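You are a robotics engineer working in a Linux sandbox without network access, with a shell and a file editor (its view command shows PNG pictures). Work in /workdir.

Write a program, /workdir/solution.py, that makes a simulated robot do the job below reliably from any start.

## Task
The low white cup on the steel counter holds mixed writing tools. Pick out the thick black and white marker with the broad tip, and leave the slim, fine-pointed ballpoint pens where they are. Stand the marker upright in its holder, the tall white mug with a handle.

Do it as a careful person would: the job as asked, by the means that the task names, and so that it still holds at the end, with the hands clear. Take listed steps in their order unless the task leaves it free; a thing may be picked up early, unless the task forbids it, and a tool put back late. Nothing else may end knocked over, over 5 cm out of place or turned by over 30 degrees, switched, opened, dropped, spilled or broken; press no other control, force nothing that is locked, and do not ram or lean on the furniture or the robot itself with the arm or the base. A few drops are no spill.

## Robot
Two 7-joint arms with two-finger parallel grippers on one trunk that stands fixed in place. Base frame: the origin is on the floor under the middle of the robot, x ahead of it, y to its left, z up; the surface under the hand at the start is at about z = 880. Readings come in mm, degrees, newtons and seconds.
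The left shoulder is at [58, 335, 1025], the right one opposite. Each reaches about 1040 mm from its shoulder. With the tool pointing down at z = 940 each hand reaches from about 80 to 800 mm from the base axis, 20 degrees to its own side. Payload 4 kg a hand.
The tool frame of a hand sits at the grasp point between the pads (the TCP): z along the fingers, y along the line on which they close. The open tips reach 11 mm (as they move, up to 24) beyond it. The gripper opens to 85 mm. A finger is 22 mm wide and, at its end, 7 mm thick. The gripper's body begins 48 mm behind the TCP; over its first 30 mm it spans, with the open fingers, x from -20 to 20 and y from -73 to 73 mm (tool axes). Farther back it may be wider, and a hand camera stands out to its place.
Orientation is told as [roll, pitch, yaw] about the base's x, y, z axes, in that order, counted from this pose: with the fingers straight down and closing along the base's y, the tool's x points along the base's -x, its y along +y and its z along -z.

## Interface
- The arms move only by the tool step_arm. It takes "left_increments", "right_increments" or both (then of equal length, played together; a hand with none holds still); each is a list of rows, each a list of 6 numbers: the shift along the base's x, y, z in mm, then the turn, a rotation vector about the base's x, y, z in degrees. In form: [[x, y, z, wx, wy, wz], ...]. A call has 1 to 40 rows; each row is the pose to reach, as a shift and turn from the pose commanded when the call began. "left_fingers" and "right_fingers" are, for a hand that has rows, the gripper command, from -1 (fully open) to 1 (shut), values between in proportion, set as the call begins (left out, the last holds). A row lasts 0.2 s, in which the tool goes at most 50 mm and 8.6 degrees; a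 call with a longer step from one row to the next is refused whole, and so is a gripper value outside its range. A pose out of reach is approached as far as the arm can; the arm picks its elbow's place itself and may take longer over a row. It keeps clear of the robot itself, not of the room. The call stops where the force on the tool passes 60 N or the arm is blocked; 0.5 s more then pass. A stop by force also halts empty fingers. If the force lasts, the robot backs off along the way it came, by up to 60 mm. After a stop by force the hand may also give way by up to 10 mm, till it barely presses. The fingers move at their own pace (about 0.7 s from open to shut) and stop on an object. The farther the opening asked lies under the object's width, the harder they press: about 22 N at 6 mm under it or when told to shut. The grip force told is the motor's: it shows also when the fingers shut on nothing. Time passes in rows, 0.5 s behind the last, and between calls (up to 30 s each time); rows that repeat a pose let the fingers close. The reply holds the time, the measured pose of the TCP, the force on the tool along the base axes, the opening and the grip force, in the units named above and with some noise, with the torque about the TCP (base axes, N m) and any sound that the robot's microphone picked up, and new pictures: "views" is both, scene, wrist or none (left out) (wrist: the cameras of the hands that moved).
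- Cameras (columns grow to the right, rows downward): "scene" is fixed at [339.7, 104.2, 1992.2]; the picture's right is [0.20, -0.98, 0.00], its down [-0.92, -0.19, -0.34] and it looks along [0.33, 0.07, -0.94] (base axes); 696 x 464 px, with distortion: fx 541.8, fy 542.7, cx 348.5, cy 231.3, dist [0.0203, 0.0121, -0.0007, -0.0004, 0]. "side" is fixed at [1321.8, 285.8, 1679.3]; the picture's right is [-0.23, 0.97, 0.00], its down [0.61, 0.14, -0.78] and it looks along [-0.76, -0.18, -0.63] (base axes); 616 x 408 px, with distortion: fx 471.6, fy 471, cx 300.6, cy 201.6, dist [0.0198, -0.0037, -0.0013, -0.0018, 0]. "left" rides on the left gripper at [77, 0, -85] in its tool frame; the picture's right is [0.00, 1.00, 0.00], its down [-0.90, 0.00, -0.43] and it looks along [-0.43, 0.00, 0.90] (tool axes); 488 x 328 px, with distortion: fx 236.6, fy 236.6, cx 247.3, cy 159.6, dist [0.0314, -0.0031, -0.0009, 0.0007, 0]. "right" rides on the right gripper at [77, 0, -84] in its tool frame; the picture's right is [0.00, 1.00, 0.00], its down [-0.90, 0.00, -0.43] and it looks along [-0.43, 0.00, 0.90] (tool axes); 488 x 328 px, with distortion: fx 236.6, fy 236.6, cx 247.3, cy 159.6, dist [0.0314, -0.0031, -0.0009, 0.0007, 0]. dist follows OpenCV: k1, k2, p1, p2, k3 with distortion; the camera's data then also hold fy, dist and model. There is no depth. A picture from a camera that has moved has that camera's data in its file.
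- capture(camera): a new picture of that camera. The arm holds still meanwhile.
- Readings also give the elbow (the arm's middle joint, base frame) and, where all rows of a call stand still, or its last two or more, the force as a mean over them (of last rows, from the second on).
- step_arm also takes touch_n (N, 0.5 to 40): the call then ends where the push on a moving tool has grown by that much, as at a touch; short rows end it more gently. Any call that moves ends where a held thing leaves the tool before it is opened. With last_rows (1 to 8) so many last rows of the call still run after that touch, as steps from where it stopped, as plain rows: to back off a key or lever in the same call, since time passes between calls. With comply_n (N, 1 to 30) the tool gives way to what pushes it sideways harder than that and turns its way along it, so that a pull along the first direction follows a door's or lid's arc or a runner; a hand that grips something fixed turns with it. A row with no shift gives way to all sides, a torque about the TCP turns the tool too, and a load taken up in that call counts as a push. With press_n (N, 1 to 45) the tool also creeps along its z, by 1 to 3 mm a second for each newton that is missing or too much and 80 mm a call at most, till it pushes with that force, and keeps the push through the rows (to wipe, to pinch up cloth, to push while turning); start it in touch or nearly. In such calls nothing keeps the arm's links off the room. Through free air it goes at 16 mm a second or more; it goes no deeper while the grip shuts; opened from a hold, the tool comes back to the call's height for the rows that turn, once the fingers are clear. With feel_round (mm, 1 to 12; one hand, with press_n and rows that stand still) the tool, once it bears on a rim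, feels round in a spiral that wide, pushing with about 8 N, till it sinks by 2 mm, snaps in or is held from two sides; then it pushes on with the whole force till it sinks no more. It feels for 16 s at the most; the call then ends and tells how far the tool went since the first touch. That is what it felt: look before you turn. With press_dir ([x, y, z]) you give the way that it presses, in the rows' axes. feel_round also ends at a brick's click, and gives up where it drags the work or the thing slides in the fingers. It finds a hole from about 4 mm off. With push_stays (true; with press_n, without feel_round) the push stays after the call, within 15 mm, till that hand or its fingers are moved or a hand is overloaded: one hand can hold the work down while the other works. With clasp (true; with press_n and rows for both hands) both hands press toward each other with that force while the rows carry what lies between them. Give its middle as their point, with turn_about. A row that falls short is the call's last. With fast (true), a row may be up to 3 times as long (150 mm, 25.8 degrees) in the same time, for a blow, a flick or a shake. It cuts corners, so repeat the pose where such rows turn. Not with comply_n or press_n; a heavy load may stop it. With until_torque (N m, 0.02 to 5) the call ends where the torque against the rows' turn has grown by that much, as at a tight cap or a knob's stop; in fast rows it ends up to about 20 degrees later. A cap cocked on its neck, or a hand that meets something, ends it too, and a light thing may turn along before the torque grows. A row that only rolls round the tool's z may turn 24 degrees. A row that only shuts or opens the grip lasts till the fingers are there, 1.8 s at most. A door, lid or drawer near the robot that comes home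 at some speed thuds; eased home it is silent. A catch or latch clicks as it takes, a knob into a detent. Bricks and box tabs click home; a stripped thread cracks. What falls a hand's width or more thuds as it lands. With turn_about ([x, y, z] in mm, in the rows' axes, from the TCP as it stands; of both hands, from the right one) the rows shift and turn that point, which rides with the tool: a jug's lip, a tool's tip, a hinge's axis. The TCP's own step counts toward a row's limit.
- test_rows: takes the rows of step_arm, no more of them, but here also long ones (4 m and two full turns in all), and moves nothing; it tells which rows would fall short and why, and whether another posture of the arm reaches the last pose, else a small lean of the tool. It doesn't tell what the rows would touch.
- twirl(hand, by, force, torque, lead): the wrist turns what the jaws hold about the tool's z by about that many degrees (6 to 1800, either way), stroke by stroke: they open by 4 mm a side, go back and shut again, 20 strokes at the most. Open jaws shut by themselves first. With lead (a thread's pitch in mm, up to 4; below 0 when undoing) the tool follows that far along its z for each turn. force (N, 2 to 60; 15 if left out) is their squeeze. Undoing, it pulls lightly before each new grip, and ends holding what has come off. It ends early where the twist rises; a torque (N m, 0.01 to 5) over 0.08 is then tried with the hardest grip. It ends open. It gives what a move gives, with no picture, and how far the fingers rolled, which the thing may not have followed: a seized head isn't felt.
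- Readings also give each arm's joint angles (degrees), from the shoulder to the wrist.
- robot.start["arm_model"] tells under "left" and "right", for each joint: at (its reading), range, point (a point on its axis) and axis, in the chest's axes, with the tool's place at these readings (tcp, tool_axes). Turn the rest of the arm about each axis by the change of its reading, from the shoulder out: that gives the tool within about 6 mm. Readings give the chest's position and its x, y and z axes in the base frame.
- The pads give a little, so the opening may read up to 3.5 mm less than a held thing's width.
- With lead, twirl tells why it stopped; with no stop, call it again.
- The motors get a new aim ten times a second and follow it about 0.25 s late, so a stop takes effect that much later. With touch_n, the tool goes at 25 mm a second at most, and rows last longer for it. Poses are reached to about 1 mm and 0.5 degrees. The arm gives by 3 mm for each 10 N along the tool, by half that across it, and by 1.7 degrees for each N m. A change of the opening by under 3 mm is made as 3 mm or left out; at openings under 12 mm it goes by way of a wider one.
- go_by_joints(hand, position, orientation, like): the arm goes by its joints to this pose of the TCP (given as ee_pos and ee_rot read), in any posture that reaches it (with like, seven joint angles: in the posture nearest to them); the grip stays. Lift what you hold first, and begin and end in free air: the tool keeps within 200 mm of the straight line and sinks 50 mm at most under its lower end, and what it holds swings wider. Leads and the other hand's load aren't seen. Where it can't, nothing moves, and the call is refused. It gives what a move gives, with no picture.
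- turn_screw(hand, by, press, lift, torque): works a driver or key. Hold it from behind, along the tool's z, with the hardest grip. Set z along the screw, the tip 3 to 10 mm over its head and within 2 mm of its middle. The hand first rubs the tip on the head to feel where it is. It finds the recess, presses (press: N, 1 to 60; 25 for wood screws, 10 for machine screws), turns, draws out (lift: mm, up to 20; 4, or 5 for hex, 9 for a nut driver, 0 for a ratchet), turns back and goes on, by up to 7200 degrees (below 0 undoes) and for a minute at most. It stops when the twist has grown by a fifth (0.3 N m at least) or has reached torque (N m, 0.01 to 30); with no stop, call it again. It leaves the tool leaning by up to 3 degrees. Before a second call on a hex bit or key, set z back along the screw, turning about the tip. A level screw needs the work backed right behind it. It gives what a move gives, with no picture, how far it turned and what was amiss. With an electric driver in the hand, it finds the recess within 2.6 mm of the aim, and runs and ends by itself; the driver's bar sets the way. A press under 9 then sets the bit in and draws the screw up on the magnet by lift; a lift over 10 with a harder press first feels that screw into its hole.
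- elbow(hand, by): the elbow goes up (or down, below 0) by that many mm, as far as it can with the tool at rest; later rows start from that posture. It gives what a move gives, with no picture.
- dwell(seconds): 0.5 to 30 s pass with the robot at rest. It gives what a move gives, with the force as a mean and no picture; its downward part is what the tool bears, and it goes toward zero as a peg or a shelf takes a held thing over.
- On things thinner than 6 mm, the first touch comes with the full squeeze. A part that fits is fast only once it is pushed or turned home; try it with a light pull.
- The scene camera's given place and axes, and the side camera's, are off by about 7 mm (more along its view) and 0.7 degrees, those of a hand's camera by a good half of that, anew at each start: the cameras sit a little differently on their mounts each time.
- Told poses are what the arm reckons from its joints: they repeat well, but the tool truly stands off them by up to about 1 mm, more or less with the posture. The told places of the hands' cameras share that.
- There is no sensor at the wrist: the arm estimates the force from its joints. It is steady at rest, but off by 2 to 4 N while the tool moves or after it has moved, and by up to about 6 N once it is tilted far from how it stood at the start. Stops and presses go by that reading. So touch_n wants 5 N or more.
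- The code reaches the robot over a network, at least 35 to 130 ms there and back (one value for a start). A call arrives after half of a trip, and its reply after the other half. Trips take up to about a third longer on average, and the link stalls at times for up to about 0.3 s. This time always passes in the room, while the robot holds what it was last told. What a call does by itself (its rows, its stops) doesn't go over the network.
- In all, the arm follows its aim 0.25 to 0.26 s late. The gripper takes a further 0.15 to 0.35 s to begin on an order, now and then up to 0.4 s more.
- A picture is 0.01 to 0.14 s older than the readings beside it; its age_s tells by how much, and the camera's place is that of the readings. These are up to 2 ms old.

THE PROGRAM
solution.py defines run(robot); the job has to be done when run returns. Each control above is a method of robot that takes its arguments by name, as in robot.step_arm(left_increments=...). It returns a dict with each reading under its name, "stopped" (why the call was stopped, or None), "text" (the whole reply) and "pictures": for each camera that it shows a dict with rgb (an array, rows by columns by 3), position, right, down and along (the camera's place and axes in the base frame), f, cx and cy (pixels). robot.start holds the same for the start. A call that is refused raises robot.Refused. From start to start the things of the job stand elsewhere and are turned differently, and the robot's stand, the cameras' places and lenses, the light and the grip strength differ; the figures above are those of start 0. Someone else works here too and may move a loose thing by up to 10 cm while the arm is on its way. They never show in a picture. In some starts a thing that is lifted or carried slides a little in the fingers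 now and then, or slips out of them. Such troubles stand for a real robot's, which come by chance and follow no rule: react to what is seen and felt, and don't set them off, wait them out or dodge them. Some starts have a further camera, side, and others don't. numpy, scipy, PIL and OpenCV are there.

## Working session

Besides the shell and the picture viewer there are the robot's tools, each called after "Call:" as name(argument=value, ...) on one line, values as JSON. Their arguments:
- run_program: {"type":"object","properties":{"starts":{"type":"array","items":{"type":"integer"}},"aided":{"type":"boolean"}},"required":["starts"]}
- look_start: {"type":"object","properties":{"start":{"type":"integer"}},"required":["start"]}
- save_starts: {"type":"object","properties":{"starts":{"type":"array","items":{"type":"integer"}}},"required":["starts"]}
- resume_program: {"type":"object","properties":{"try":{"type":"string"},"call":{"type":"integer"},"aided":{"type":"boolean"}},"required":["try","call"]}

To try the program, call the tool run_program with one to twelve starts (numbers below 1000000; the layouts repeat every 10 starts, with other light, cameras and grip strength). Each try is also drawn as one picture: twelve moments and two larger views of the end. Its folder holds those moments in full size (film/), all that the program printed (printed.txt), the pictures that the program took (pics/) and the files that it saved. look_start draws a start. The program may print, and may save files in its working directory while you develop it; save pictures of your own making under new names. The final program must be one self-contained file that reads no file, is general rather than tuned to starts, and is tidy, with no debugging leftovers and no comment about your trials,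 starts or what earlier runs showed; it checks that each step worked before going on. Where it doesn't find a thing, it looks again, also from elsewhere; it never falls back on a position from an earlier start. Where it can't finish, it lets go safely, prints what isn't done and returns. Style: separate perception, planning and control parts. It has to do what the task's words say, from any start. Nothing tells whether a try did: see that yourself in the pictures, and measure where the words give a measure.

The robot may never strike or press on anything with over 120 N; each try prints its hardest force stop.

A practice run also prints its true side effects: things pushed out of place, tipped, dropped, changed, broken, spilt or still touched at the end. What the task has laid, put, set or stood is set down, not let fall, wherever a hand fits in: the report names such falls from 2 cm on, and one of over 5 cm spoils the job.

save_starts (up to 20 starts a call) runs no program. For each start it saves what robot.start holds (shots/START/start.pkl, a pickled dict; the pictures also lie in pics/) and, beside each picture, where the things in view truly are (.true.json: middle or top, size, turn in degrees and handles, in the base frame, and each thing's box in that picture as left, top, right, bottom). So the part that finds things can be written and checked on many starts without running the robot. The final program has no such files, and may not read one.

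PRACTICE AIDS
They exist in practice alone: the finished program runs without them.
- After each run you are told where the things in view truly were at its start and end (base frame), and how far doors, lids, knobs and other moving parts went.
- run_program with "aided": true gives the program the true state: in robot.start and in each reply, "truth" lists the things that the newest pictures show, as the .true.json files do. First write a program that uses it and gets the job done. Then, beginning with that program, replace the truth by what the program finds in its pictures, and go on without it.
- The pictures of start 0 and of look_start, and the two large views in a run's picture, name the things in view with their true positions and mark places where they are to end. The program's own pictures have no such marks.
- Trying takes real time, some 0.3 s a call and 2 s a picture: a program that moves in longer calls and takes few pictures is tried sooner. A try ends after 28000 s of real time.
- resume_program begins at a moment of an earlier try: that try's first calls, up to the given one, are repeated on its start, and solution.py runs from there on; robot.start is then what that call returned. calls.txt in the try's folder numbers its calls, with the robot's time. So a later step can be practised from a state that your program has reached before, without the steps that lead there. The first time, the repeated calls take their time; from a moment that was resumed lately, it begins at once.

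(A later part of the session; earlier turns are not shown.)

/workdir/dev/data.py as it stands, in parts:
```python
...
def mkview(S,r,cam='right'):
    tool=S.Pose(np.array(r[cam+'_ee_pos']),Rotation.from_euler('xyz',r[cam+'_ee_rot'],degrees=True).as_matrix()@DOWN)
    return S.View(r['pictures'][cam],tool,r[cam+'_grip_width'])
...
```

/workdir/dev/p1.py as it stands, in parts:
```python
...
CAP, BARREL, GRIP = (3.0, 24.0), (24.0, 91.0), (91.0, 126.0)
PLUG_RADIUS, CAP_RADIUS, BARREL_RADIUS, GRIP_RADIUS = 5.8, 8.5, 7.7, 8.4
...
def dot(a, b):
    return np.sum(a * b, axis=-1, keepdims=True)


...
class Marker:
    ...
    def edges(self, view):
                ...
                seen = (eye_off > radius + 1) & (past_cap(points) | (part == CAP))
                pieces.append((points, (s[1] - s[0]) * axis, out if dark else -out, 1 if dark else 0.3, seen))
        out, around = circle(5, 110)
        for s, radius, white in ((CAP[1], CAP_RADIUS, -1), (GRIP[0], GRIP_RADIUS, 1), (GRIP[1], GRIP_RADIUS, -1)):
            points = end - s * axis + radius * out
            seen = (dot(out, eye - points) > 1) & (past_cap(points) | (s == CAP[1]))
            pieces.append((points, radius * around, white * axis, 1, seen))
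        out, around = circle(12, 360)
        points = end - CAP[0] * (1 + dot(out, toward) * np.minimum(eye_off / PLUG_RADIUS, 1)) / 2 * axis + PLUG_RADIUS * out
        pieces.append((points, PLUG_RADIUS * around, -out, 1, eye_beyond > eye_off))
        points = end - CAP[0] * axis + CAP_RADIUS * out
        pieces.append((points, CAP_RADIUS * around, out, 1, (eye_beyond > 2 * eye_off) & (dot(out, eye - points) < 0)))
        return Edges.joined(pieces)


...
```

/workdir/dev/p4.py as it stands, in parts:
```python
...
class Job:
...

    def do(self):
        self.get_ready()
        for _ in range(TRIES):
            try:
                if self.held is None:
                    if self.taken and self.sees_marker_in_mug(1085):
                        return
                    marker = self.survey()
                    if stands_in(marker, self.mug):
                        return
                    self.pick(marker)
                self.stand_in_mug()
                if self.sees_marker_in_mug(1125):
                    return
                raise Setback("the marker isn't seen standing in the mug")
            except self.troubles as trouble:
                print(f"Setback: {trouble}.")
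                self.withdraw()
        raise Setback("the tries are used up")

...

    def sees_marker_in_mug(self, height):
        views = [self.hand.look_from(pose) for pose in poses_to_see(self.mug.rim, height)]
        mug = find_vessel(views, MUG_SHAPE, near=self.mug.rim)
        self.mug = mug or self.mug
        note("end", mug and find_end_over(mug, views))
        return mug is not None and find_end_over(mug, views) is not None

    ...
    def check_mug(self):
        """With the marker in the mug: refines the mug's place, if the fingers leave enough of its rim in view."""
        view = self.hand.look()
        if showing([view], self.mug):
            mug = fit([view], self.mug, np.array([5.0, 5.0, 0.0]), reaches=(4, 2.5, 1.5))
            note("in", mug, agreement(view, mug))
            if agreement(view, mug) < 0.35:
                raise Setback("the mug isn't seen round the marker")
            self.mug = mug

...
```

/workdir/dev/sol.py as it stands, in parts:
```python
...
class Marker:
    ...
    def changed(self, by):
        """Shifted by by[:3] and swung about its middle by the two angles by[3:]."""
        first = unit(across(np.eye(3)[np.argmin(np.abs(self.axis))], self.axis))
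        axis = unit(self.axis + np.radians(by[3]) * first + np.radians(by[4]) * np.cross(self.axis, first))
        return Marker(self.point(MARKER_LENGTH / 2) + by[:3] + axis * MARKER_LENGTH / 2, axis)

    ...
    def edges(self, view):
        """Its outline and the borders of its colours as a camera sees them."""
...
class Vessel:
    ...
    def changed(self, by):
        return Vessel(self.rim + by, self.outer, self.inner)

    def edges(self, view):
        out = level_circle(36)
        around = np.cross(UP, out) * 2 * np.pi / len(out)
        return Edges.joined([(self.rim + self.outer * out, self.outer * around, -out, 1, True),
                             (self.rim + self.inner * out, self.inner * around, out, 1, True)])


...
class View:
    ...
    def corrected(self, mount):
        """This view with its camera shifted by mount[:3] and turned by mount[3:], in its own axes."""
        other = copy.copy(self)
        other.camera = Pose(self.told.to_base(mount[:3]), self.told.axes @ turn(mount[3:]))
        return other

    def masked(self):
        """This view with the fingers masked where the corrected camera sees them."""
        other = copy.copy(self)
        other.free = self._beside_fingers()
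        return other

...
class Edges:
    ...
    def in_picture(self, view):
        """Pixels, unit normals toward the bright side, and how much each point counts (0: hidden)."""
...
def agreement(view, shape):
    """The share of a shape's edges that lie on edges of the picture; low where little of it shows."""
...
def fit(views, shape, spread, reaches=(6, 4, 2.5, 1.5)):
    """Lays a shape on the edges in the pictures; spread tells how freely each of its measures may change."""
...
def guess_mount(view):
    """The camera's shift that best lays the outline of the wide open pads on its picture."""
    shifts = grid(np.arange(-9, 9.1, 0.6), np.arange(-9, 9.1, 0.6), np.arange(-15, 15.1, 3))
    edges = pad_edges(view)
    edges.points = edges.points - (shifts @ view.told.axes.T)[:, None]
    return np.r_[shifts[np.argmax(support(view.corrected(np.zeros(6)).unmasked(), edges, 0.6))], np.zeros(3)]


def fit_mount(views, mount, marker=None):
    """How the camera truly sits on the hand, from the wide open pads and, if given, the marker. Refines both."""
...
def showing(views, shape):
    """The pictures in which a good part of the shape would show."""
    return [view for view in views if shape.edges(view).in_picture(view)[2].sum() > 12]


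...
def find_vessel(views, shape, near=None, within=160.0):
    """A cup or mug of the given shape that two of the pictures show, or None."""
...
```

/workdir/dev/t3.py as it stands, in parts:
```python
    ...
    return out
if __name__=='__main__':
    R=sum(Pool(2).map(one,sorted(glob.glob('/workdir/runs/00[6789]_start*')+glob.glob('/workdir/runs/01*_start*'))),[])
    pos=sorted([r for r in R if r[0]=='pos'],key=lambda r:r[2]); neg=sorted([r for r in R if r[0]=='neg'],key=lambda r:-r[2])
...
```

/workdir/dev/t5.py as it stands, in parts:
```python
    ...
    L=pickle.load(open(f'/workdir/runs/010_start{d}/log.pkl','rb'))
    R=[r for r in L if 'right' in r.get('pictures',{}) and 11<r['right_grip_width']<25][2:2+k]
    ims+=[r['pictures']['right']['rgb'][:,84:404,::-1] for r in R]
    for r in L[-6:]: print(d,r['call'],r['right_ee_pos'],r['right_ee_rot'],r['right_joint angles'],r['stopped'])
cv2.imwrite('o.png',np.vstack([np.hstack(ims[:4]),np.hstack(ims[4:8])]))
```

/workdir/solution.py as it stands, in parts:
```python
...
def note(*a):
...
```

Call:
run_program(starts=[330,331,332,333], aided=true)

```text
start 330: the program ran to its end; ended at 148 s after 86 calls; force stops 0; side effects: none; picture: runs/013_start330/film.png
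truly, at the start (base frame, mm): board marker middle [797.0, 84.0, 938.0], turned -103.0 degrees; mug top [646.0, -359.0, 886.0], turned 88.0 degrees; tissue box middle [395.0, 655.0, 924.0], turned -87.0 degrees; tissue box middle [385.0, 518.0, 924.0], turned -86.0 degrees; order book cover middle [555.0, 515.0, 889.0], turned to -0.0 degrees (shut 0.0, open 170.0); order book middle [555.0, 515.0, 884.0], turned -85.0 degrees; dish cloth middle [489.0, -350.0, 898.0], its own corners [[386.0, -305.0, 881.0], [458.0, -349.0, 881.0], [529.0, -341.0, 881.0], [501.0, -260.0, 881.0]], 27% lying open; ballpoint pen middle [515.0, 404.0, 885.0], turned 2.0 degrees; payment notice middle [320.0, 795.0, 929.0], turned -88.0 degrees; mug middle [647.0, -340.0, 936.0], turned 88.0 degrees; steel basin middle [700.0, 720.0, 910.0], turned -90.0 degrees; calculator seven key middle [596.0, -93.0, 899.0], slid to -0.0 (shut 0.0, open 2.0); calculator four key middle [619.0, -98.0, 899.0], slid to -0.0 (shut 0.0, open 2.0); calculator eight key middle [601.0, -69.0, 899.0], slid to -0.0 (shut 0.0, open 2.0); rice cooker lever middle [637.0, 890.0, 990.0], slid to -0.0 (shut 0.0, open 18.0); dish cloth middle [403.0, -528.0, 897.0], its own corners [[413.0, -426.0, 891.0], [434.0, -544.0, 881.0], [363.0, -639.0, 881.0], [343.0, -427.0, 881.0]], 34% lying open
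truly, at the end (base frame, mm): board marker middle [660.0, -350.0, 953.0], turned 31.0 degrees; mug top [646.0, -359.0, 886.0], turned 88.0 degrees; mug middle [647.0, -340.0, 936.0], turned 88.0 degrees; dish cloth middle [489.0, -350.0, 898.0], its own corners [[386.0, -305.0, 881.0], [458.0, -349.0, 881.0], [529.0, -341.0, 881.0], [501.0, -260.0, 881.0]], 27% lying open; tissue box middle [395.0, 655.0, 924.0], turned -87.0 degrees; tissue box middle [385.0, 518.0, 924.0], turned -86.0 degrees; order book cover middle [555.0, 515.0, 889.0], turned to -0.0 degrees (shut 0.0, open 170.0); dish cloth middle [403.0, -528.0, 897.0], its own corners [[413.0, -426.0, 891.0], [434.0, -544.0, 881.0], [363.0, -639.0, 881.0], [343.0, -427.0, 881.0]], 34% lying open; order book middle [555.0, 515.0, 884.0], turned -85.0 degrees; ballpoint pen middle [515.0, 404.0, 885.0], turned 2.0 degrees; payment notice middle [320.0, 795.0, 929.0], turned -88.0 degrees; steel basin middle [700.0, 720.0, 910.0], turned -90.0 degrees; rice cooker lever middle [637.0, 890.0, 990.0], slid to -0.0 (shut 0.0, open 18.0); calculator four key middle [619.0, -98.0, 899.0], slid to -0.0 (shut 0.0, open 2.0); calculator seven key middle [596.0, -93.0, 899.0], slid to -0.0 (shut 0.0, open 2.0); calculator one key middle [642.0, -102.0, 899.0], slid to -0.0 (shut 0.0, open 2.0)
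truly, parts that move: order book cover turns from 0 (shut) to 170 (open) degrees: -0 at the start, -0 to -0 on the way, -0 at the end; calculator seven key slides from 0 (shut) to 2 (open) mm: -0 at the start, -0 to -0 on the way, -0 at the end; calculator four key slides from 0 (shut) to 2 (open) mm: -0 at the start, -0 to -0 on the way, -0 at the end; calculator eight key slides from 0 (shut) to 2 (open) mm: -0 at the start, -0 to -0 on the way, -0 at the end; rice cooker lever slides from 0 (shut) to 18 (open) mm: -0 at the start, -0 to -0 on the way, -0 at the end; calculator one key slides from 0 (shut) to 2 (open) mm: -0 at the start, -0 to -0 on the way, -0 at the end; calculator clear key slides from 0 (shut) to 2 (open) mm: -0 at the start, -0 to -0 on the way, -0 at the end; calculator five key slides from 0 (shut) to 2 (open) mm: -0 at the start, -0 to -0 on the way, -0 at the end
FAULT _drop_in_cup(1)
Setback: the marker slipped out of the fingers.
Done: the marker stands in the mug.

start 331: the program ran to its end; ended at 121 s after 69 calls; force stops 0; side effects: none; picture: runs/013_start331/film.png
truly, at the start (base frame, mm): board marker middle [797.0, 184.0, 938.0], turned -103.0 degrees; mug top [700.0, -205.0, 886.0], turned 179.0 degrees; dish cloth middle [489.0, -250.0, 898.0], its own corners [[386.0, -205.0, 881.0], [458.0, -249.0, 881.0], [529.0, -241.0, 881.0], [501.0, -160.0, 881.0]], 27% lying open; calculator times key middle [611.0, 78.0, 899.0], slid to -0.0 (shut 0.0, open 2.0); ballpoint pen middle [579.0, 289.0, 885.0], turned -32.0 degrees; calculator nine key middle [606.0, 54.0, 899.0], slid to -0.0 (shut 0.0, open 2.0); dish cloth middle [403.0, -428.0, 897.0], its own corners [[413.0, -327.0, 891.0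], [433.0, -444.0, 881.0], [363.0, -539.0, 881.0], [343.0, -327.0, 881.0]], 34% lying open; calculator eight key middle [601.0, 31.0, 899.0], slid to -0.0 (shut 0.0, open 2.0); calculator minus key middle [634.0, 73.0, 899.0], slid to -0.0 (shut 0.0, open 2.0); calculator seven key middle [596.0, 7.0, 899.0], slid to -0.0 (shut 0.0, open 2.0); calculator six key middle [629.0, 49.0, 899.0], slid to -0.0 (shut 0.0, open 2.0); calculator middle [615.0, 40.0, 890.0], turned 78.0 degrees; calculator five key middle [624.0, 26.0, 899.0], slid to -0.0 (shut 0.0, open 2.0); calculator plus key middle [657.0, 68.0, 899.0], slid to -0.0 (shut 0.0, open 2.0); calculator four key middle [619.0, 2.0, 899.0], slid to -0.0 (shut 0.0, open 2.0); calculator three key middle [652.0, 44.0, 899.0], slid to -0.0 (shut 0.0, open 2.0)
truly, at the end (base frame, mm): board marker middle [726.0, -205.0, 953.0], turned 6.0 degrees; mug top [710.0, -206.0, 886.0], turned -173.0 degrees; mug middle [691.0, -208.0, 936.0], turned -173.0 degrees; dish cloth middle [489.0, -250.0, 898.0], its own corners [[386.0, -205.0, 881.0], [458.0, -249.0, 881.0], [529.0, -241.0, 881.0], [501.0, -160.0, 881.0]], 27% lying open; ballpoint pen middle [515.0, 503.0, 885.0], turned 2.0 degrees; tissue box middle [385.0, 618.0, 924.0], turned -86.0 degrees; mobile phone middle [635.0, 390.0, 886.0], turned 18.0 degrees; ballpoint pen middle [579.0, 289.0, 885.0], turned -32.0 degrees; order book cover middle [555.0, 615.0, 889.0], turned to -0.0 degrees (shut 0.0, open 170.0); order book middle [555.0, 615.0, 884.0], turned -85.0 degrees; calculator clear key middle [665.0, -8.0, 899.0], slid to -0.0 (shut 0.0, open 2.0); calculator one key middle [642.0, -3.0, 899.0], slid to -0.0 (shut 0.0, open 2.0); dish cloth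 middle [403.0, -428.0, 897.0], its own corners [[413.0, -327.0, 891.0], [433.0, -444.0, 881.0], [363.0, -539.0, 881.0], [343.0, -327.0, 881.0]], 34% lying open; calculator four key middle [619.0, 2.0, 899.0], slid to -0.0 (shut 0.0, open 2.0); calculator seven key middle [596.0, 7.0, 899.0], slid to -0.0 (shut 0.0, open 2.0); calculator zero key middle [670.0, 16.0, 899.0], slid to -0.0 (shut 0.0, open 2.0)
truly, parts that move: calculator times key slides from 0 (shut) to 2 (open) mm: -0 at the start, -0 to -0 on the way, -0 at the end; calculator nine key slides from 0 (shut) to 2 (open) mm: -0 at the start, -0 to -0 on the way, -0 at the end; calculator eight key slides from 0 (shut) to 2 (open) mm: -0 at the start, -0 to -0 on the way, -0 at the end; calculator minus key slides from 0 (shut) to 2 (open) mm: -0 at the start, -0 to -0 on the way, -0 at the end; calculator seven key slides from 0 (shut) to 2 (open) mm: -0 at the start, -0 to -0 on the way, -0 at the end; calculator six key slides from 0 (shut) to 2 (open) mm: -0 at the start, -0 to -0 on the way, -0 at the end; calculator five key slides from 0 (shut) to 2 (open) mm: -0 at the start, -0 to -0 on the way, -0 at the end; calculator plus key slides from 0 (shut) to 2 (open) mm: -0 at the start, -0 to -0 on the way, -0 at the end
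FAULT _mug_off("aim_at_mug",(40,0,0))
Setback: the mug isn't seen round the marker.
Done: the marker stands in the mug.

start 332: the program ran to its end; ended at 88 s after 49 calls; force stops 0; side effects: none; picture: runs/013_start332/film.png
truly, at the start (base frame, mm): board marker middle [797.0, 134.0, 938.0], turned -103.0 degrees; mug top [704.0, -212.0, 886.0], turned -144.0 degrees; dish cloth middle [489.0, -300.0, 898.0], its own corners [[386.0, -255.0, 881.0], [458.0, -299.0, 881.0], [529.0, -291.0, 881.0], [501.0, -210.0, 881.0]], 27% lying open; calculator seven key middle [596.0, -43.0, 899.0], slid to -0.0 (shut 0.0, open 2.0); calculator four key middle [619.0, -48.0, 899.0], slid to -0.0 (shut 0.0, open 2.0); mug middle [689.0, -223.0, 936.0], turned -144.0 degrees; calculator eight key middle [601.0, -19.0, 899.0], slid to -0.0 (shut 0.0, open 2.0); dish cloth middle [403.0, -478.0, 897.0], its own corners [[413.0, -377.0, 891.0], [433.0, -494.0, 881.0], [363.0, -589.0, 881.0], [343.0, -377.0, 881.0]], 34% lying open; calculator one key middle [642.0, -53.0, 899.0], slid to -0.0 (shut 0.0, open 2.0); calculator five key middle [624.0, -24.0, 899.0], slid to -0.0 (shut 0.0, open 2.0); calculator nine key middle [606.0, 4.0, 899.0], slid to -0.0 (shut 0.0, open 2.0); calculator middle [615.0, -10.0, 890.0], turned 78.0 degrees; calculator clear key middle [665.0, -58.0, 899.0], slid to -0.0 (shut 0.0, open 2.0); calculator two key middle [647.0, -29.0, 899.0], slid to -0.0 (shut 0.0, open 2.0); ballpoint pen middle [579.0, 239.0, 885.0], turned -32.0 degrees; calculator six key middle [629.0, -1.0, 899.0], slid to -0.0 (shut 0.0, open 2.0)
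truly, at the end (base frame, mm): board marker middle [799.0, 134.0, 938.0], turned -102.0 degrees; ballpoint pen middle [775.0, 170.0, 932.0], turned 175.0 degrees; ballpoint pen middle [830.0, 165.0, 932.0], turned 35.0 degrees; press cup middle [800.0, 160.0, 909.0], turned -90.0 degrees; calculator equals key middle [680.0, 13.0, 899.0], slid to -0.0 (shut 0.0, open 2.0); calculator plus key middle [657.0, 18.0, 899.0], slid to -0.0 (shut 0.0, open 2.0); calculator divide key middle [675.0, -11.0, 899.0], slid to -0.0 (shut 0.0, open 2.0); calculator three key middle [652.0, -6.0, 899.0], slid to -0.0 (shut 0.0, open 2.0); calculator minus key middle [634.0, 23.0, 899.0], slid to -0.0 (shut 0.0, open 2.0); calculator zero key middle [670.0, -34.0, 899.0], slid to -0.0 (shut 0.0, open 2.0); calculator six key middle [629.0, -1.0, 899.0], slid to -0.0 (shut 0.0, open 2.0); calculator two key middle [647.0, -29.0, 899.0], slid to -0.0 (shut 0.0, open 2.0); calculator times key middle [611.0, 28.0, 899.0], slid to -0.0 (shut 0.0, open 2.0); calculator clear key middle [665.0, -58.0, 899.0], slid to -0.0 (shut 0.0, open 2.0); calculator five key middle [624.0, -24.0, 899.0], slid to -0.0 (shut 0.0, open 2.0); calculator nine key middle [606.0, 4.0, 899.0], slid to -0.0 (shut 0.0, open 2.0)
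truly, parts that move: calculator seven key slides from 0 (shut) to 2 (open) mm: -0 at the start, -0 to -0 on the way, -0 at the end; calculator four key slides from 0 (shut) to 2 (open) mm: -0 at the start, -0 to -0 on the way, -0 at the end; calculator eight key slides from 0 (shut) to 2 (open) mm: -0 at the start, -0 to -0 on the way, -0 at the end; calculator one key slides from 0 (shut) to 2 (open) mm: -0 at the start, -0 to -0 on the way, -0 at the end; calculator five key slides from 0 (shut) to 2 (open) mm: -0 at the start, -0 to -0 on the way, -0 at the end; calculator nine key slides from 0 (shut) to 2 (open) mm: -0 at the start, -0 to -0 on the way, -0 at the end; calculator clear key slides from 0 (shut) to 2 (open) mm: -0 at the start, -0 to -0 on the way, -0 at the end; calculator two key slides from 0 (shut) to 2 (open) mm: -0 at the start, -0 to -0 on the way, -0 at the end
FAULT _give_up
Setback: test.
Setback: test.
Setback: test.
Setback: test.
Setback: test.
Not done: the marker isn't seen standing in the mug (the tries are used up).

start 333: the program ran to its end; ended at 96 s after 57 calls; force stops 0; side effects: none; picture: runs/013_start333/film.png
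truly, at the start (base frame, mm): board marker middle [847.0, 84.0, 938.0], turned -103.0 degrees; mug top [745.0, -259.0, 886.0], turned -10.0 degrees; tissue box middle [435.0, 518.0, 924.0], turned -86.0 degrees; dish cloth middle [539.0, -350.0, 898.0], its own corners [[436.0, -305.0, 881.0], [508.0, -349.0, 881.0], [579.0, -341.0, 881.0], [551.0, -260.0, 881.0]], 27% lying open; tissue box middle [445.0, 655.0, 924.0], turned -87.0 degrees; calculator seven key middle [646.0, -93.0, 899.0], slid to -0.0 (shut 0.0, open 2.0); calculator eight key middle [651.0, -69.0, 899.0], slid to -0.0 (shut 0.0, open 2.0); calculator four key middle [669.0, -98.0, 899.0], slid to -0.0 (shut 0.0, open 2.0); calculator nine key middle [656.0, -46.0, 899.0], slid to -0.0 (shut 0.0, open 2.0); calculator five key middle [674.0, -74.0, 899.0], slid to -0.0 (shut 0.0, open 2.0); calculator middle [665.0, -60.0, 890.0], turned 78.0 degrees; calculator one key middle [692.0, -103.0, 899.0], slid to -0.0 (shut 0.0, open 2.0); payment notice middle [370.0, 795.0, 929.0], turned -88.0 degrees; calculator times key middle [661.0, -22.0, 899.0], slid to -0.0 (shut 0.0, open 2.0); calculator six key middle [679.0, -51.0, 899.0], slid to -0.0 (shut 0.0, open 2.0); calculator two key middle [697.0, -79.0, 899.0], slid to -0.0 (shut 0.0, open 2.0)
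truly, at the end (base frame, mm): board marker middle [761.0, -258.0, 953.0], turned 5.0 degrees; mug top [745.0, -259.0, 886.0], turned -10.0 degrees; mug middle [763.0, -262.0, 936.0], turned -10.0 degrees; dish cloth middle [539.0, -350.0, 898.0], its own corners [[436.0, -305.0, 881.0], [508.0, -349.0, 881.0], [579.0, -341.0, 881.0], [551.0, -260.0, 881.0]], 27% lying open; tissue box middle [435.0, 518.0, 924.0], turned -86.0 degrees; calculator one key middle [692.0, -103.0, 899.0], slid to -0.0 (shut 0.0, open 2.0); calculator clear key middle [715.0, -108.0, 899.0], slid to -0.0 (shut 0.0, open 2.0); calculator four key middle [669.0, -98.0, 899.0], slid to -0.0 (shut 0.0, open 2.0); calculator seven key middle [646.0, -93.0, 899.0], slid to -0.0 (shut 0.0, open 2.0); tissue box middle [445.0, 655.0, 924.0], turned -87.0 degrees; calculator two key middle [697.0, -79.0, 899.0], slid to -0.0 (shut 0.0, open 2.0); calculator zero key middle [720.0, -84.0, 899.0], slid to -0.0 (shut 0.0, open 2.0); calculator five key middle [674.0, -74.0, 899.0], slid to -0.0 (shut 0.0, open 2.0); calculator eight key middle [651.0, -69.0, 899.0], slid to -0.0 (shut 0.0, open 2.0); calculator three key middle [702.0, -56.0, 899.0], slid to -0.0 (shut 0.0, open 2.0); calculator divide key middle [725.0, -61.0, 899.0], slid to -0.0 (shut 0.0, open 2.0)
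truly, parts that move: calculator seven key slides from 0 (shut) to 2 (open) mm: -0 at the start, -0 to -0 on the way, -0 at the end; calculator eight key slides from 0 (shut) to 2 (open) mm: -0 at the start, -0 to -0 on the way, -0 at the end; calculator four key slides from 0 (shut) to 2 (open) mm: -0 at the start, -0 to -0 on the way, -0 at the end; calculator nine key slides from 0 (shut) to 2 (open) mm: -0 at the start, -0 to -0 on the way, -0 at the end; calculator five key slides from 0 (shut) to 2 (open) mm: -0 at the start, -0 to -0 on the way, -0 at the end; calculator one key slides from 0 (shut) to 2 (open) mm: -0 at the start, -0 to -0 on the way, -0 at the end; calculator times key slides from 0 (shut) to 2 (open) mm: -0 at the start, -0 to -0 on the way, -0 at the end; calculator six key slides from 0 (shut) to 2 (open) mm: -0 at the start, -0 to -0 on the way, -0 at the end
FAULT _mug_off("pick",(0,90,0))
Done: the marker stands in the mug.
```

```bash
cd /workdir/dev && python rep.py 013; cat ../runs/013_start331/notes.txt; cat > final.sh <<'E'
#!/bin/sh
cd /workdir/dev; cat p1.py p2.py p3.py p4.py | grep -v '^\s*note(' > final.py; cp final.py ../solution.py
E
chmod +x final.sh; ./final.sh; grep -n "note\|print" ../solution.py; awk 'length>120{print FILENAME": "FNR": "length}' ../solution.py; python -m pyflakes ../solution.py; python - <<'E'
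import ast,re
s=open('/workdir/solution.py').read(); t=ast.parse(s)
names=set()
for n in ast.walk(t):
    if isinstance(n,(ast.FunctionDef,ast.ClassDef)): names.add(n.name)
for n in t.body:
    if isinstance(n,ast.Assign):
        for x in ast.walk(n):
            if isinstance(x,ast.Name) and isinstance(x.ctx,ast.Store): names.add(x.id)
    if isinstance(n,(ast.Import,ast.ImportFrom)):
        for a in n.names: names.add(a.asname or a.name)
print([n for n in names if len(re.findall(r'\b'+n+r'\b',s))<2])
E
```

```text
013_start330 68 148s drift [] end [14, 9, 67] tilt 107 w 0.0 18.5 F 25.5 ['37.5', '7.5'] NO TOUCH FAULT _drop_in_cup(1) | Setback: the marker slipped out of the fingers. | Done: the marker stands in the mug.
013_start331 54 121s drift [] MUG MOVED [(0, [700.0, -205.0]), (32, [708.0, -206.0])] end [18, 1, 67] tilt 73 w 18.0 18.7 F 35.4 ['45.0'] NO TOUCH FAULT _mug_off("aim_at_mug",(40,0,0)) | Setback: the mug isn't seen round the marker. | Done: the marker stands in the mug.
013_start332 41 88s end [95, 346, 52] tilt 47 w 17.9 18.5 F 38.4 ['45.0'] NO TOUCH FAULT _give_up | Setback: test. | Setback: test. | Setback: test. | Setback: test. | Setback: test. | Not done: the marker isn't seen standing in the mug (the tries are used up).
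013_start333 45 96s drift [] end [16, 1, 67] tilt 73 w 18.3 18.3 F 21.1 ['45.0'] NO TOUCH FAULT _mug_off("pick",(0,90,0)) | Done: the marker stands in the mug.
[13] grasp Grasp(slant=40, roll=np.float64(45.0), depth=np.float64(0.0), from_end=24.0, opening=38.0, skew=0) Marker([800.  183.2 938.1], yaw -104.3 el 28.0) Vessel([800.7 209.7 938.6])
[16] refined Marker([799.4 184.3 937.1], yaw -103.8 el 27.6) [ 1.53 -2.11  1.97 -0.22 -0.31 -0.32] [0.93 0.95 0.84]
[20] refined Marker([799.2 184.1 937.2], yaw -103.8 el 27.7) [ 1.45 -2.2   1.99 -0.27 -0.28 -0.33] [0.93 0.95 0.84 0.96]
[30] held [ 15.43   0.   -18.39] [ 0.64  0.   -0.77]
[30] mug Vessel([ 699.9 -204.2  992.8])
[33] in Vessel([ 739.1 -201.   992.8]) 0.36
[35] in Vessel([ 739.2 -202.   992.8]) 0.17
[41] held [ 15.43   0.   -18.39] [ 0.64  0.   -0.77]
[41] mug Vessel([ 709.7 -205.1  992.6])
[44] in Vessel([ 710.  -205.5  992.6]) 0.58
[46] in Vessel([ 710.1 -205.6  992.6]) 0.67
[46] down -0.95 None
[53] end [ 745.88 -200.62 1018.72]
928:                print(f"Setback: {trouble}.")
1106:        print("Done: the marker stands in the mug.")
1108:        print(f"Not done: the marker isn't seen standing in the mug ({trouble}).")
1112:            print(f"Nor could the marker be put back ({trouble}).")
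../solution.py: 143: 124
['__getitem__', 'run']
python3.13: No module named pyflakes
```

View /workdir/runs/013_start331/film.png

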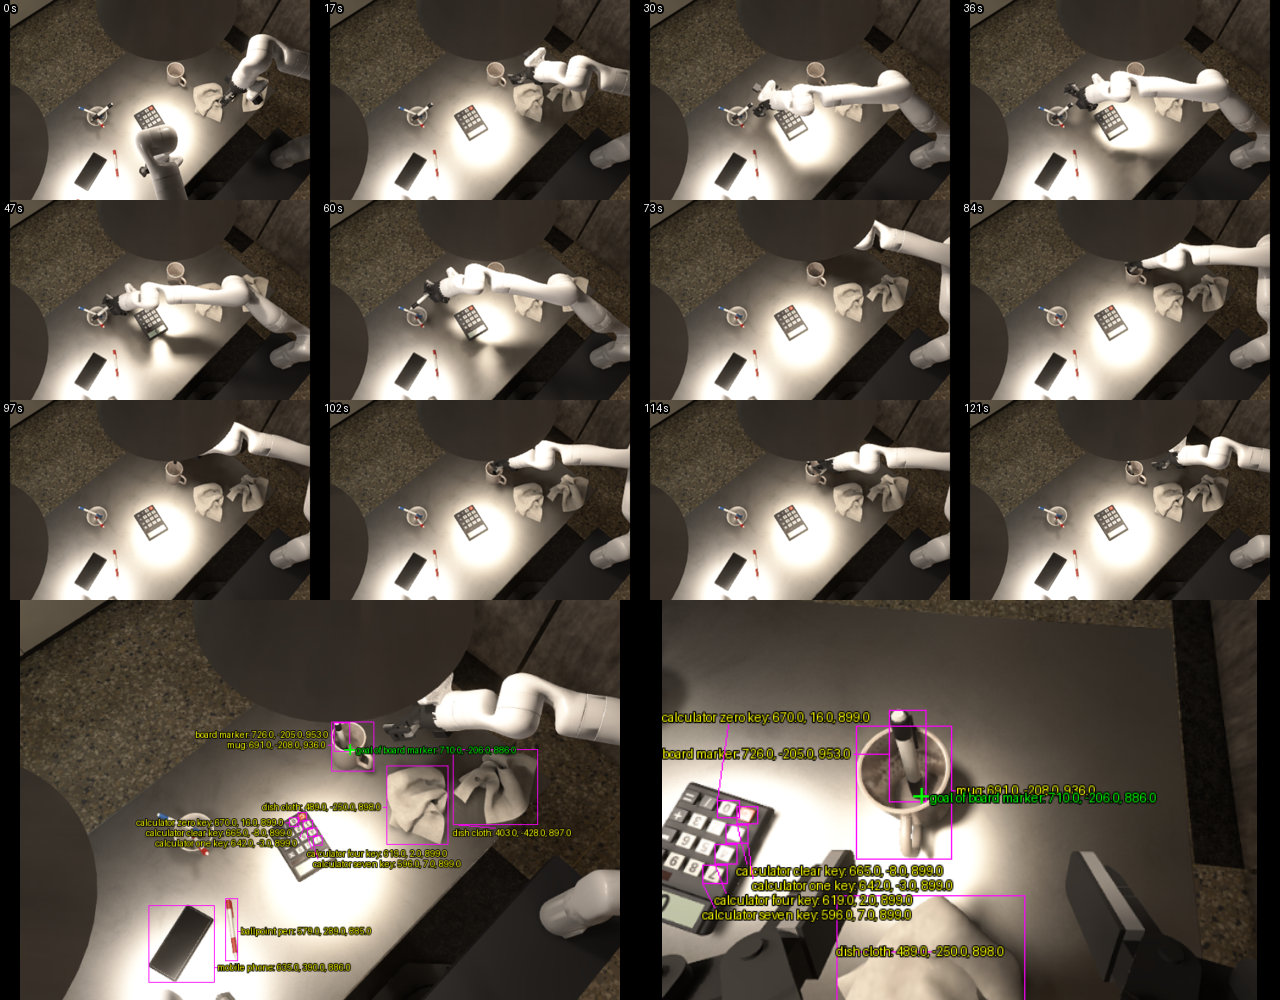

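```bash
cd /workdir/runs && grep -h "\] in " 0*/notes.txt | awk '{print $NF}' | sort -n | tr '\n' ' '; echo; grep "\] in " 0*/notes.txt | awk '$NF<0.55'; cat ../dev/data.py; ls 013_start333/pics | head -40
```

```text
None None None None None None None None None None None None None None None None None None None None None None None None None None None None None None None None 0.17 0.36 0.40 0.56 0.58 0.66 0.67 0.71 0.74 0.80 0.84 0.84 0.86 
012_start320/notes.txt:[67] in Vessel([ 646.3 -358.4  993.2]) 0.40
013_start331/notes.txt:[33] in Vessel([ 739.1 -201.   992.8]) 0.36
013_start331/notes.txt:[35] in Vessel([ 739.2 -202.   992.8]) 0.17
import pickle, glob, numpy as np, cv2, sys
from scipy.spatial.transform import Rotation
np.set_printoptions(precision=2,suppress=True,linewidth=170)
DOWN=np.diag([-1.,1.,-1.])
def things(r):
    T=r.get('truth',[]); return T if isinstance(T,list) else T['things']
def tmarker(r):
    t=[t for t in things(r) if t['name']=='board marker']; return t[0] if t else None
def tmug(r):
    t=[t for t in things(r) if t['name']=='mug' and 'top' in t]; return np.array(t[0]['top']) if t else None
def logs(pat='runs/003_start*'):
    return {d:pickle.load(open(d+'/log.pkl','rb')) for d in sorted(glob.glob('/workdir/'+pat))}
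def mkview(S,r,cam='right'):
    tool=S.Pose(np.array(r[cam+'_ee_pos']),Rotation.from_euler('xyz',r[cam+'_ee_rot'],degrees=True).as_matrix()@DOWN)
    return S.View(r['pictures'][cam],tool,r[cam+'_grip_width'])
def tagged(S,L,*tags):
    return [mkview(S,r) for t in tags for r in L if r.get('tag')==t and 'right' in r.get('pictures',{})]
def draw(view,pts,k=3,col=(0,255,0),im=None):
    if im is None: im=cv2.resize(view.rgb[...,::-1].clip(0,255).astype(np.uint8),None,fx=k,fy=k,interpolation=cv2.INTER_CUBIC)
    for u,v in pts: cv2.circle(im,(int(round((u+.5)*k-.5)),int(round((v+.5)*k-.5))),1,col,-1)
    return im
def drawshape(view,shape,k=3,im=None,col=(0,255,0)):
    uv,n,c=shape.edges(view).in_picture(view); return draw(view,uv[c>0],k,col,im)
def crop(im,uv,k,h):
    P=cv2.copyMakeBorder(im,h,h,h,h,0); u,v=(np.clip(np.array(uv)*k,0,np.array(im.shape[1::-1])-1)).astype(int); return P[v:v+2*h,u:u+2*h].copy()
def axis(yaw,el):
    y,e=np.radians([yaw,el]); return np.array([np.cos(y)*np.cos(e),np.sin(y)*np.cos(e),np.sin(e)])
def yawel(a): return np.degrees([np.arctan2(a[1],a[0]),np.arcsin(a[2])])
000_left.json
000_left.png
000_right.json
000_right.png
000_scene.json
000_scene.png
000_side.json
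000_side.png
004_right.json
004_right.png
007_right.json
007_right.png
012_right.json
012_right.png
016_right.json
016_right.png
019_right.json
019_right.png
025_right.json
025_right.png
030_right.json
030_right.png
042_right.json
042_right.png
045_right.json
045_right.png
049_right.json
049_right.png
052_right.json
052_right.png
058_right.json
058_right.png
061_right.json
061_right.png
068_right.json
068_right.png
072_right.json
072_right.png
```

```bash
cd /workdir/dev && cat p1.py p2.py p3.py p4.py dbg.py > sol.py && cat > t7.py <<'E'
from data import *
import sol as S
from multiprocessing import Pool
def one(d):
    L=pickle.load(open(d+'/log.pkl','rb'))
    P=[(i,r) for i,r in enumerate(L) if 'right' in r.get('pictures',{}) and i>0]
    v0=mkview(S,P[0][1]); m,_=S.fit_mount([v0],S.guess_mount(v0))
    ids=[i for i,r in P]; out=[]
    mugs=[i for i,r in enumerate(L) if r.get('tag')=='mug']
    if not mugs: return []
    e=mugs[-1]; vs=[mkview(S,L[i]).corrected(m).masked() for i in [i for i in ids if i<=e][-2:]]
    mug=S.find_vessel(vs,S.MUG_SHAPE)
    if mug is None: return []
    for i in ids:
        r=L[i]
        if i>e and 11<r['right_grip_width']<25 and r['right_ee_pos'][2]<1100:
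            v=mkview(S,r).corrected(m).masked()
            def test(mug):
                if not S.showing([v],mug): return -1
                g=S.fit([v],mug,np.array([5.,5.,0.]),reaches=(4,2.5,1.5)); return round(float(S.agreement(v,g)),2)
            wrong=[test(mug.changed(np.array([x,y,0.]))) for x,y in ((40,0),(-40,0),(0,40),(0,-40),(80,0),(0,80))]
            out.append((d[-3:],i,round(r['right_ee_pos'][2]),round(float(mug.edges(v).in_picture(v)[2].sum())),test(mug),wrong))
    return out
if __name__=='__main__':
    R=sum(Pool(2).map(one,sorted(glob.glob('/workdir/runs/00[6789]_start*')+glob.glob('/workdir/runs/01*_start*'))),[])
    for r in sorted(R,key=lambda r:r[4]): print(*r)
E
time python t7.py
```

```text
301 71 1057 9 -1 [0.09, -1, 0.19, 0.2, 0.02, 0.1]
321 33 1057 11 -1 [0.12, -1, 0.15, 0.35, 0.04, 0.15]
320 67 1070 17 0.35 [0.02, -1, 0.09, 0.09, 0.03, 0.03]
102 36 1054 25 0.46 [0.16, -1, 0.15, 0.11, 0.06, 0.24]
304 33 1052 36 0.5 [0.19, 0.25, 0.04, 0.18, 0.03, 0.1]
333 35 1052 26 0.54 [0.09, -1, 0.23, 0.1, 0.11, 0.15]
204 34 1052 26 0.58 [0.06, -1, 0.15, 0.12, 0.08, 0.1]
331 44 1052 25 0.64 [0.06, -1, 0.18, 0.15, 0.08, 0.11]
300 31 1052 43 0.65 [0.19, 0.25, 0.19, 0.2, 0.07, 0.03]
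302 33 1053 16 0.65 [0.12, -1, 0.18, 0.21, 0.09, 0.16]
305 33 1067 19 0.65 [0.12, -1, 0.19, 0.18, 0.08, 0.12]
202 34 1054 29 0.66 [0.04, -1, 0.22, 0.2, 0.08, 0.15]
333 37 1002 38 0.66 [0.05, -1, 0.14, 0.14, 0.06, 0.22]
104 36 1054 24 0.67 [0.12, -1, 0.17, 0.16, 0.06, 0.15]
206 34 1052 30 0.67 [0.08, -1, 0.1, 0.21, 0.08, 0.11]
103 34 1052 23 0.68 [0.12, -1, 0.17, 0.1, 0.08, 0.07]
203 32 1053 25 0.68 [0.02, -1, 0.23, 0.15, 0.12, 0.22]
331 46 1001 36 0.69 [0.11, -1, 0.18, 0.14, 0.07, 0.17]
108 36 1054 26 0.71 [0.11, -1, 0.14, 0.12, 0.1, 0.0]
330 58 1072 35 0.71 [0.09, 0.19, 0.16, 0.1, 0.12, 0.08]
107 84 1055 26 0.73 [0.04, -1, 0.07, 0.13, 0.12, 0.12]
208 34 1053 26 0.73 [0.17, -1, 0.1, 0.13, 0.11, 0.0]
209 34 1051 26 0.73 [0.06, -1, 0.2, 0.12, 0.11, 0.08]
322 71 1072 35 0.74 [0.1, 0.1, 0.18, 0.15, 0.1, 0.2]
109 36 1053 25 0.76 [0.04, -1, 0.25, 0.12, 0.07, 0.06]
205 34 1052 25 0.76 [0.06, -1, 0.19, 0.07, 0.12, 0.0]
303 31 1059 30 0.77 [0.09, -1, 0.19, 0.2, 0.07, 0.16]
306 33 1065 22 0.77 [0.06, 0.25, 0.12, 0.23, 0.08, 0.15]
321 35 1003 19 0.8 [0.02, -1, 0.12, 0.2, 0.07, 0.05]
100 32 1052 29 0.81 [0.08, -1, 0.11, 0.13, 0.04, 0.08]
201 34 1054 26 0.81 [0.1, -1, 0.22, 0.09, 0.1, 0.12]
105 36 1056 24 0.82 [0.07, -1, 0.15, 0.2, 0.1, 0.07]
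207 34 1052 23 0.83 [0.02, -1, 0.16, 0.13, 0.08, 0.16]
200 34 1053 25 0.84 [0.08, -1, 0.08, 0.13, 0.06, 0.0]
330 60 1024 43 0.84 [0.06, -1, 0.27, 0.16, 0.1, 0.02]
320 69 1021 38 0.86 [0.09, -1, 0.08, 0.15, 0.08, 0.02]
322 73 1021 43 0.86 [0.05, -1, 0.18, 0.13, 0.1, 0.14]
106 36 1054 26 0.88 [0.04, -1, 0.18, 0.18, 0.08, 0.15]
real	0m11.585s
user	0m20.479s
sys	0m1.674s
```

```bash
cd /workdir/dev && python - <<'E'
s=open('p4.py').read()
s=s.replace("if agreement(view, mug) < 0.35:","if agreement(view, mug) < 0.3:")
s=s.replace('''    def do(self):
''','''    def do(self):
        """Picks the marker and stands it in the mug; after a setback, backs out and goes on from what it sees."""
''')
s=s.replace('''    def sees_marker_in_mug(self, height):
''','''    def sees_marker_in_mug(self, height):
        """Whether the marker's end is seen standing out of the mug, with the hand looking from this height."""
''')
open('p4.py','w').write(s)
s=open('p1.py').read()
old="        points = end - CAP[0] * (1 + dot(out, toward) * np.minimum(eye_off / PLUG_RADIUS, 1)) / 2 * axis + PLUG_RADIUS * out\n"
new=("        down_plug = CAP[0] * (1 + dot(out, toward) * np.minimum(eye_off / PLUG_RADIUS, 1)) / 2\n"
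     "        points = end - down_plug * axis + PLUG_RADIUS * out\n")
assert old in s
open('p1.py','w').write(s.replace(old,new))
E
./final.sh; cd ..; awk 'length>120{print FNR": "length}' solution.py; grep -n "note\|pickle\|open(\|truth" solution.py; python -c "import solution"; md5sum solution.py
```

```text
62ae2045f7eeefdd771499b42c110fd4  solution.py
```

Call:
run_program(starts=[400])

```text
start 400: the program ran to its end; ended at 94 s after 51 calls; force stops 0; side effects: none; picture: runs/014_start400/film.png
truly, at the start (base frame, mm): board marker middle [797.0, 84.0, 938.0], turned -103.0 degrees; mug top [646.0, -359.0, 886.0], turned 88.0 degrees; dish cloth middle [489.0, -350.0, 898.0], its own corners [[386.0, -305.0, 881.0], [458.0, -349.0, 881.0], [529.0, -341.0, 881.0], [501.0, -260.0, 881.0]], 27% lying open; calculator times key middle [611.0, -22.0, 899.0], slid to -0.0 (shut 0.0, open 2.0); calculator nine key middle [606.0, -46.0, 899.0], slid to -0.0 (shut 0.0, open 2.0); calculator eight key middle [601.0, -69.0, 899.0], slid to -0.0 (shut 0.0, open 2.0); calculator minus key middle [634.0, -27.0, 899.0], slid to -0.0 (shut 0.0, open 2.0); calculator six key middle [629.0, -51.0, 899.0], slid to -0.0 (shut 0.0, open 2.0); calculator seven key middle [596.0, -93.0, 899.0], slid to -0.0 (shut 0.0, open 2.0); ballpoint pen middle [579.0, 189.0, 885.0], turned -32.0 degrees; calculator middle [615.0, -60.0, 890.0], turned 78.0 degrees; calculator five key middle [624.0, -74.0, 899.0], slid to -0.0 (shut 0.0, open 2.0); calculator plus key middle [657.0, -32.0, 899.0], slid to -0.0 (shut 0.0, open 2.0); calculator four key middle [619.0, -98.0, 899.0], slid to -0.0 (shut 0.0, open 2.0); calculator three key middle [652.0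, -56.0, 899.0], slid to -0.0 (shut 0.0, open 2.0); calculator two key middle [647.0, -79.0, 899.0], slid to -0.0 (shut 0.0, open 2.0)
truly, at the end (base frame, mm): board marker middle [663.0, -357.0, 953.0], turned 4.0 degrees; mug top [646.0, -359.0, 886.0], turned 88.0 degrees; mug middle [647.0, -341.0, 936.0], turned 88.0 degrees; dish cloth middle [489.0, -350.0, 898.0], its own corners [[386.0, -305.0, 881.0], [458.0, -349.0, 881.0], [529.0, -341.0, 881.0], [501.0, -260.0, 881.0]], 27% lying open; tissue box middle [385.0, 518.0, 924.0], turned -86.0 degrees; dish cloth middle [403.0, -528.0, 897.0], its own corners [[413.0, -427.0, 891.0], [433.0, -544.0, 881.0], [363.0, -639.0, 881.0], [343.0, -427.0, 881.0]], 34% lying open; ballpoint pen middle [515.0, 403.0, 885.0], turned 2.0 degrees; order book cover middle [555.0, 515.0, 889.0], turned to -0.0 degrees (shut 0.0, open 170.0); order book middle [555.0, 515.0, 884.0], turned -85.0 degrees; tissue box middle [395.0, 655.0, 924.0], turned -87.0 degrees; mobile phone middle [635.0, 290.0, 886.0], turned 18.0 degrees; calculator four key middle [619.0, -98.0, 899.0], slid to -0.0 (shut 0.0, open 2.0); calculator seven key middle [596.0, -93.0, 899.0], slid to -0.0 (shut 0.0, open 2.0); calculator one key middle [642.0, -103.0, 899.0], slid to -0.0 (shut 0.0, open 2.0); calculator clear key middle [665.0, -108.0, 899.0], slid to -0.0 (shut 0.0, open 2.0); ballpoint pen middle [579.0, 189.0, 885.0], turned -32.0 degrees
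truly, parts that move: calculator times key slides from 0 (shut) to 2 (open) mm: -0 at the start, -0 to -0 on the way, -0 at the end; calculator nine key slides from 0 (shut) to 2 (open) mm: -0 at the start, -0 to -0 on the way, -0 at the end; calculator eight key slides from 0 (shut) to 2 (open) mm: -0 at the start, -0 to -0 on the way, -0 at the end; calculator minus key slides from 0 (shut) to 2 (open) mm: -0 at the start, -0 to -0 on the way, -0 at the end; calculator six key slides from 0 (shut) to 2 (open) mm: -0 at the start, -0 to -0 on the way, -0 at the end; calculator seven key slides from 0 (shut) to 2 (open) mm: -0 at the start, -0 to -0 on the way, -0 at the end; calculator five key slides from 0 (shut) to 2 (open) mm: -0 at the start, -0 to -0 on the way, -0 at the end; calculator plus key slides from 0 (shut) to 2 (open) mm: -0 at the start, -0 to -0 on the way, -0 at the end
Done: the marker stands in the mug.
```

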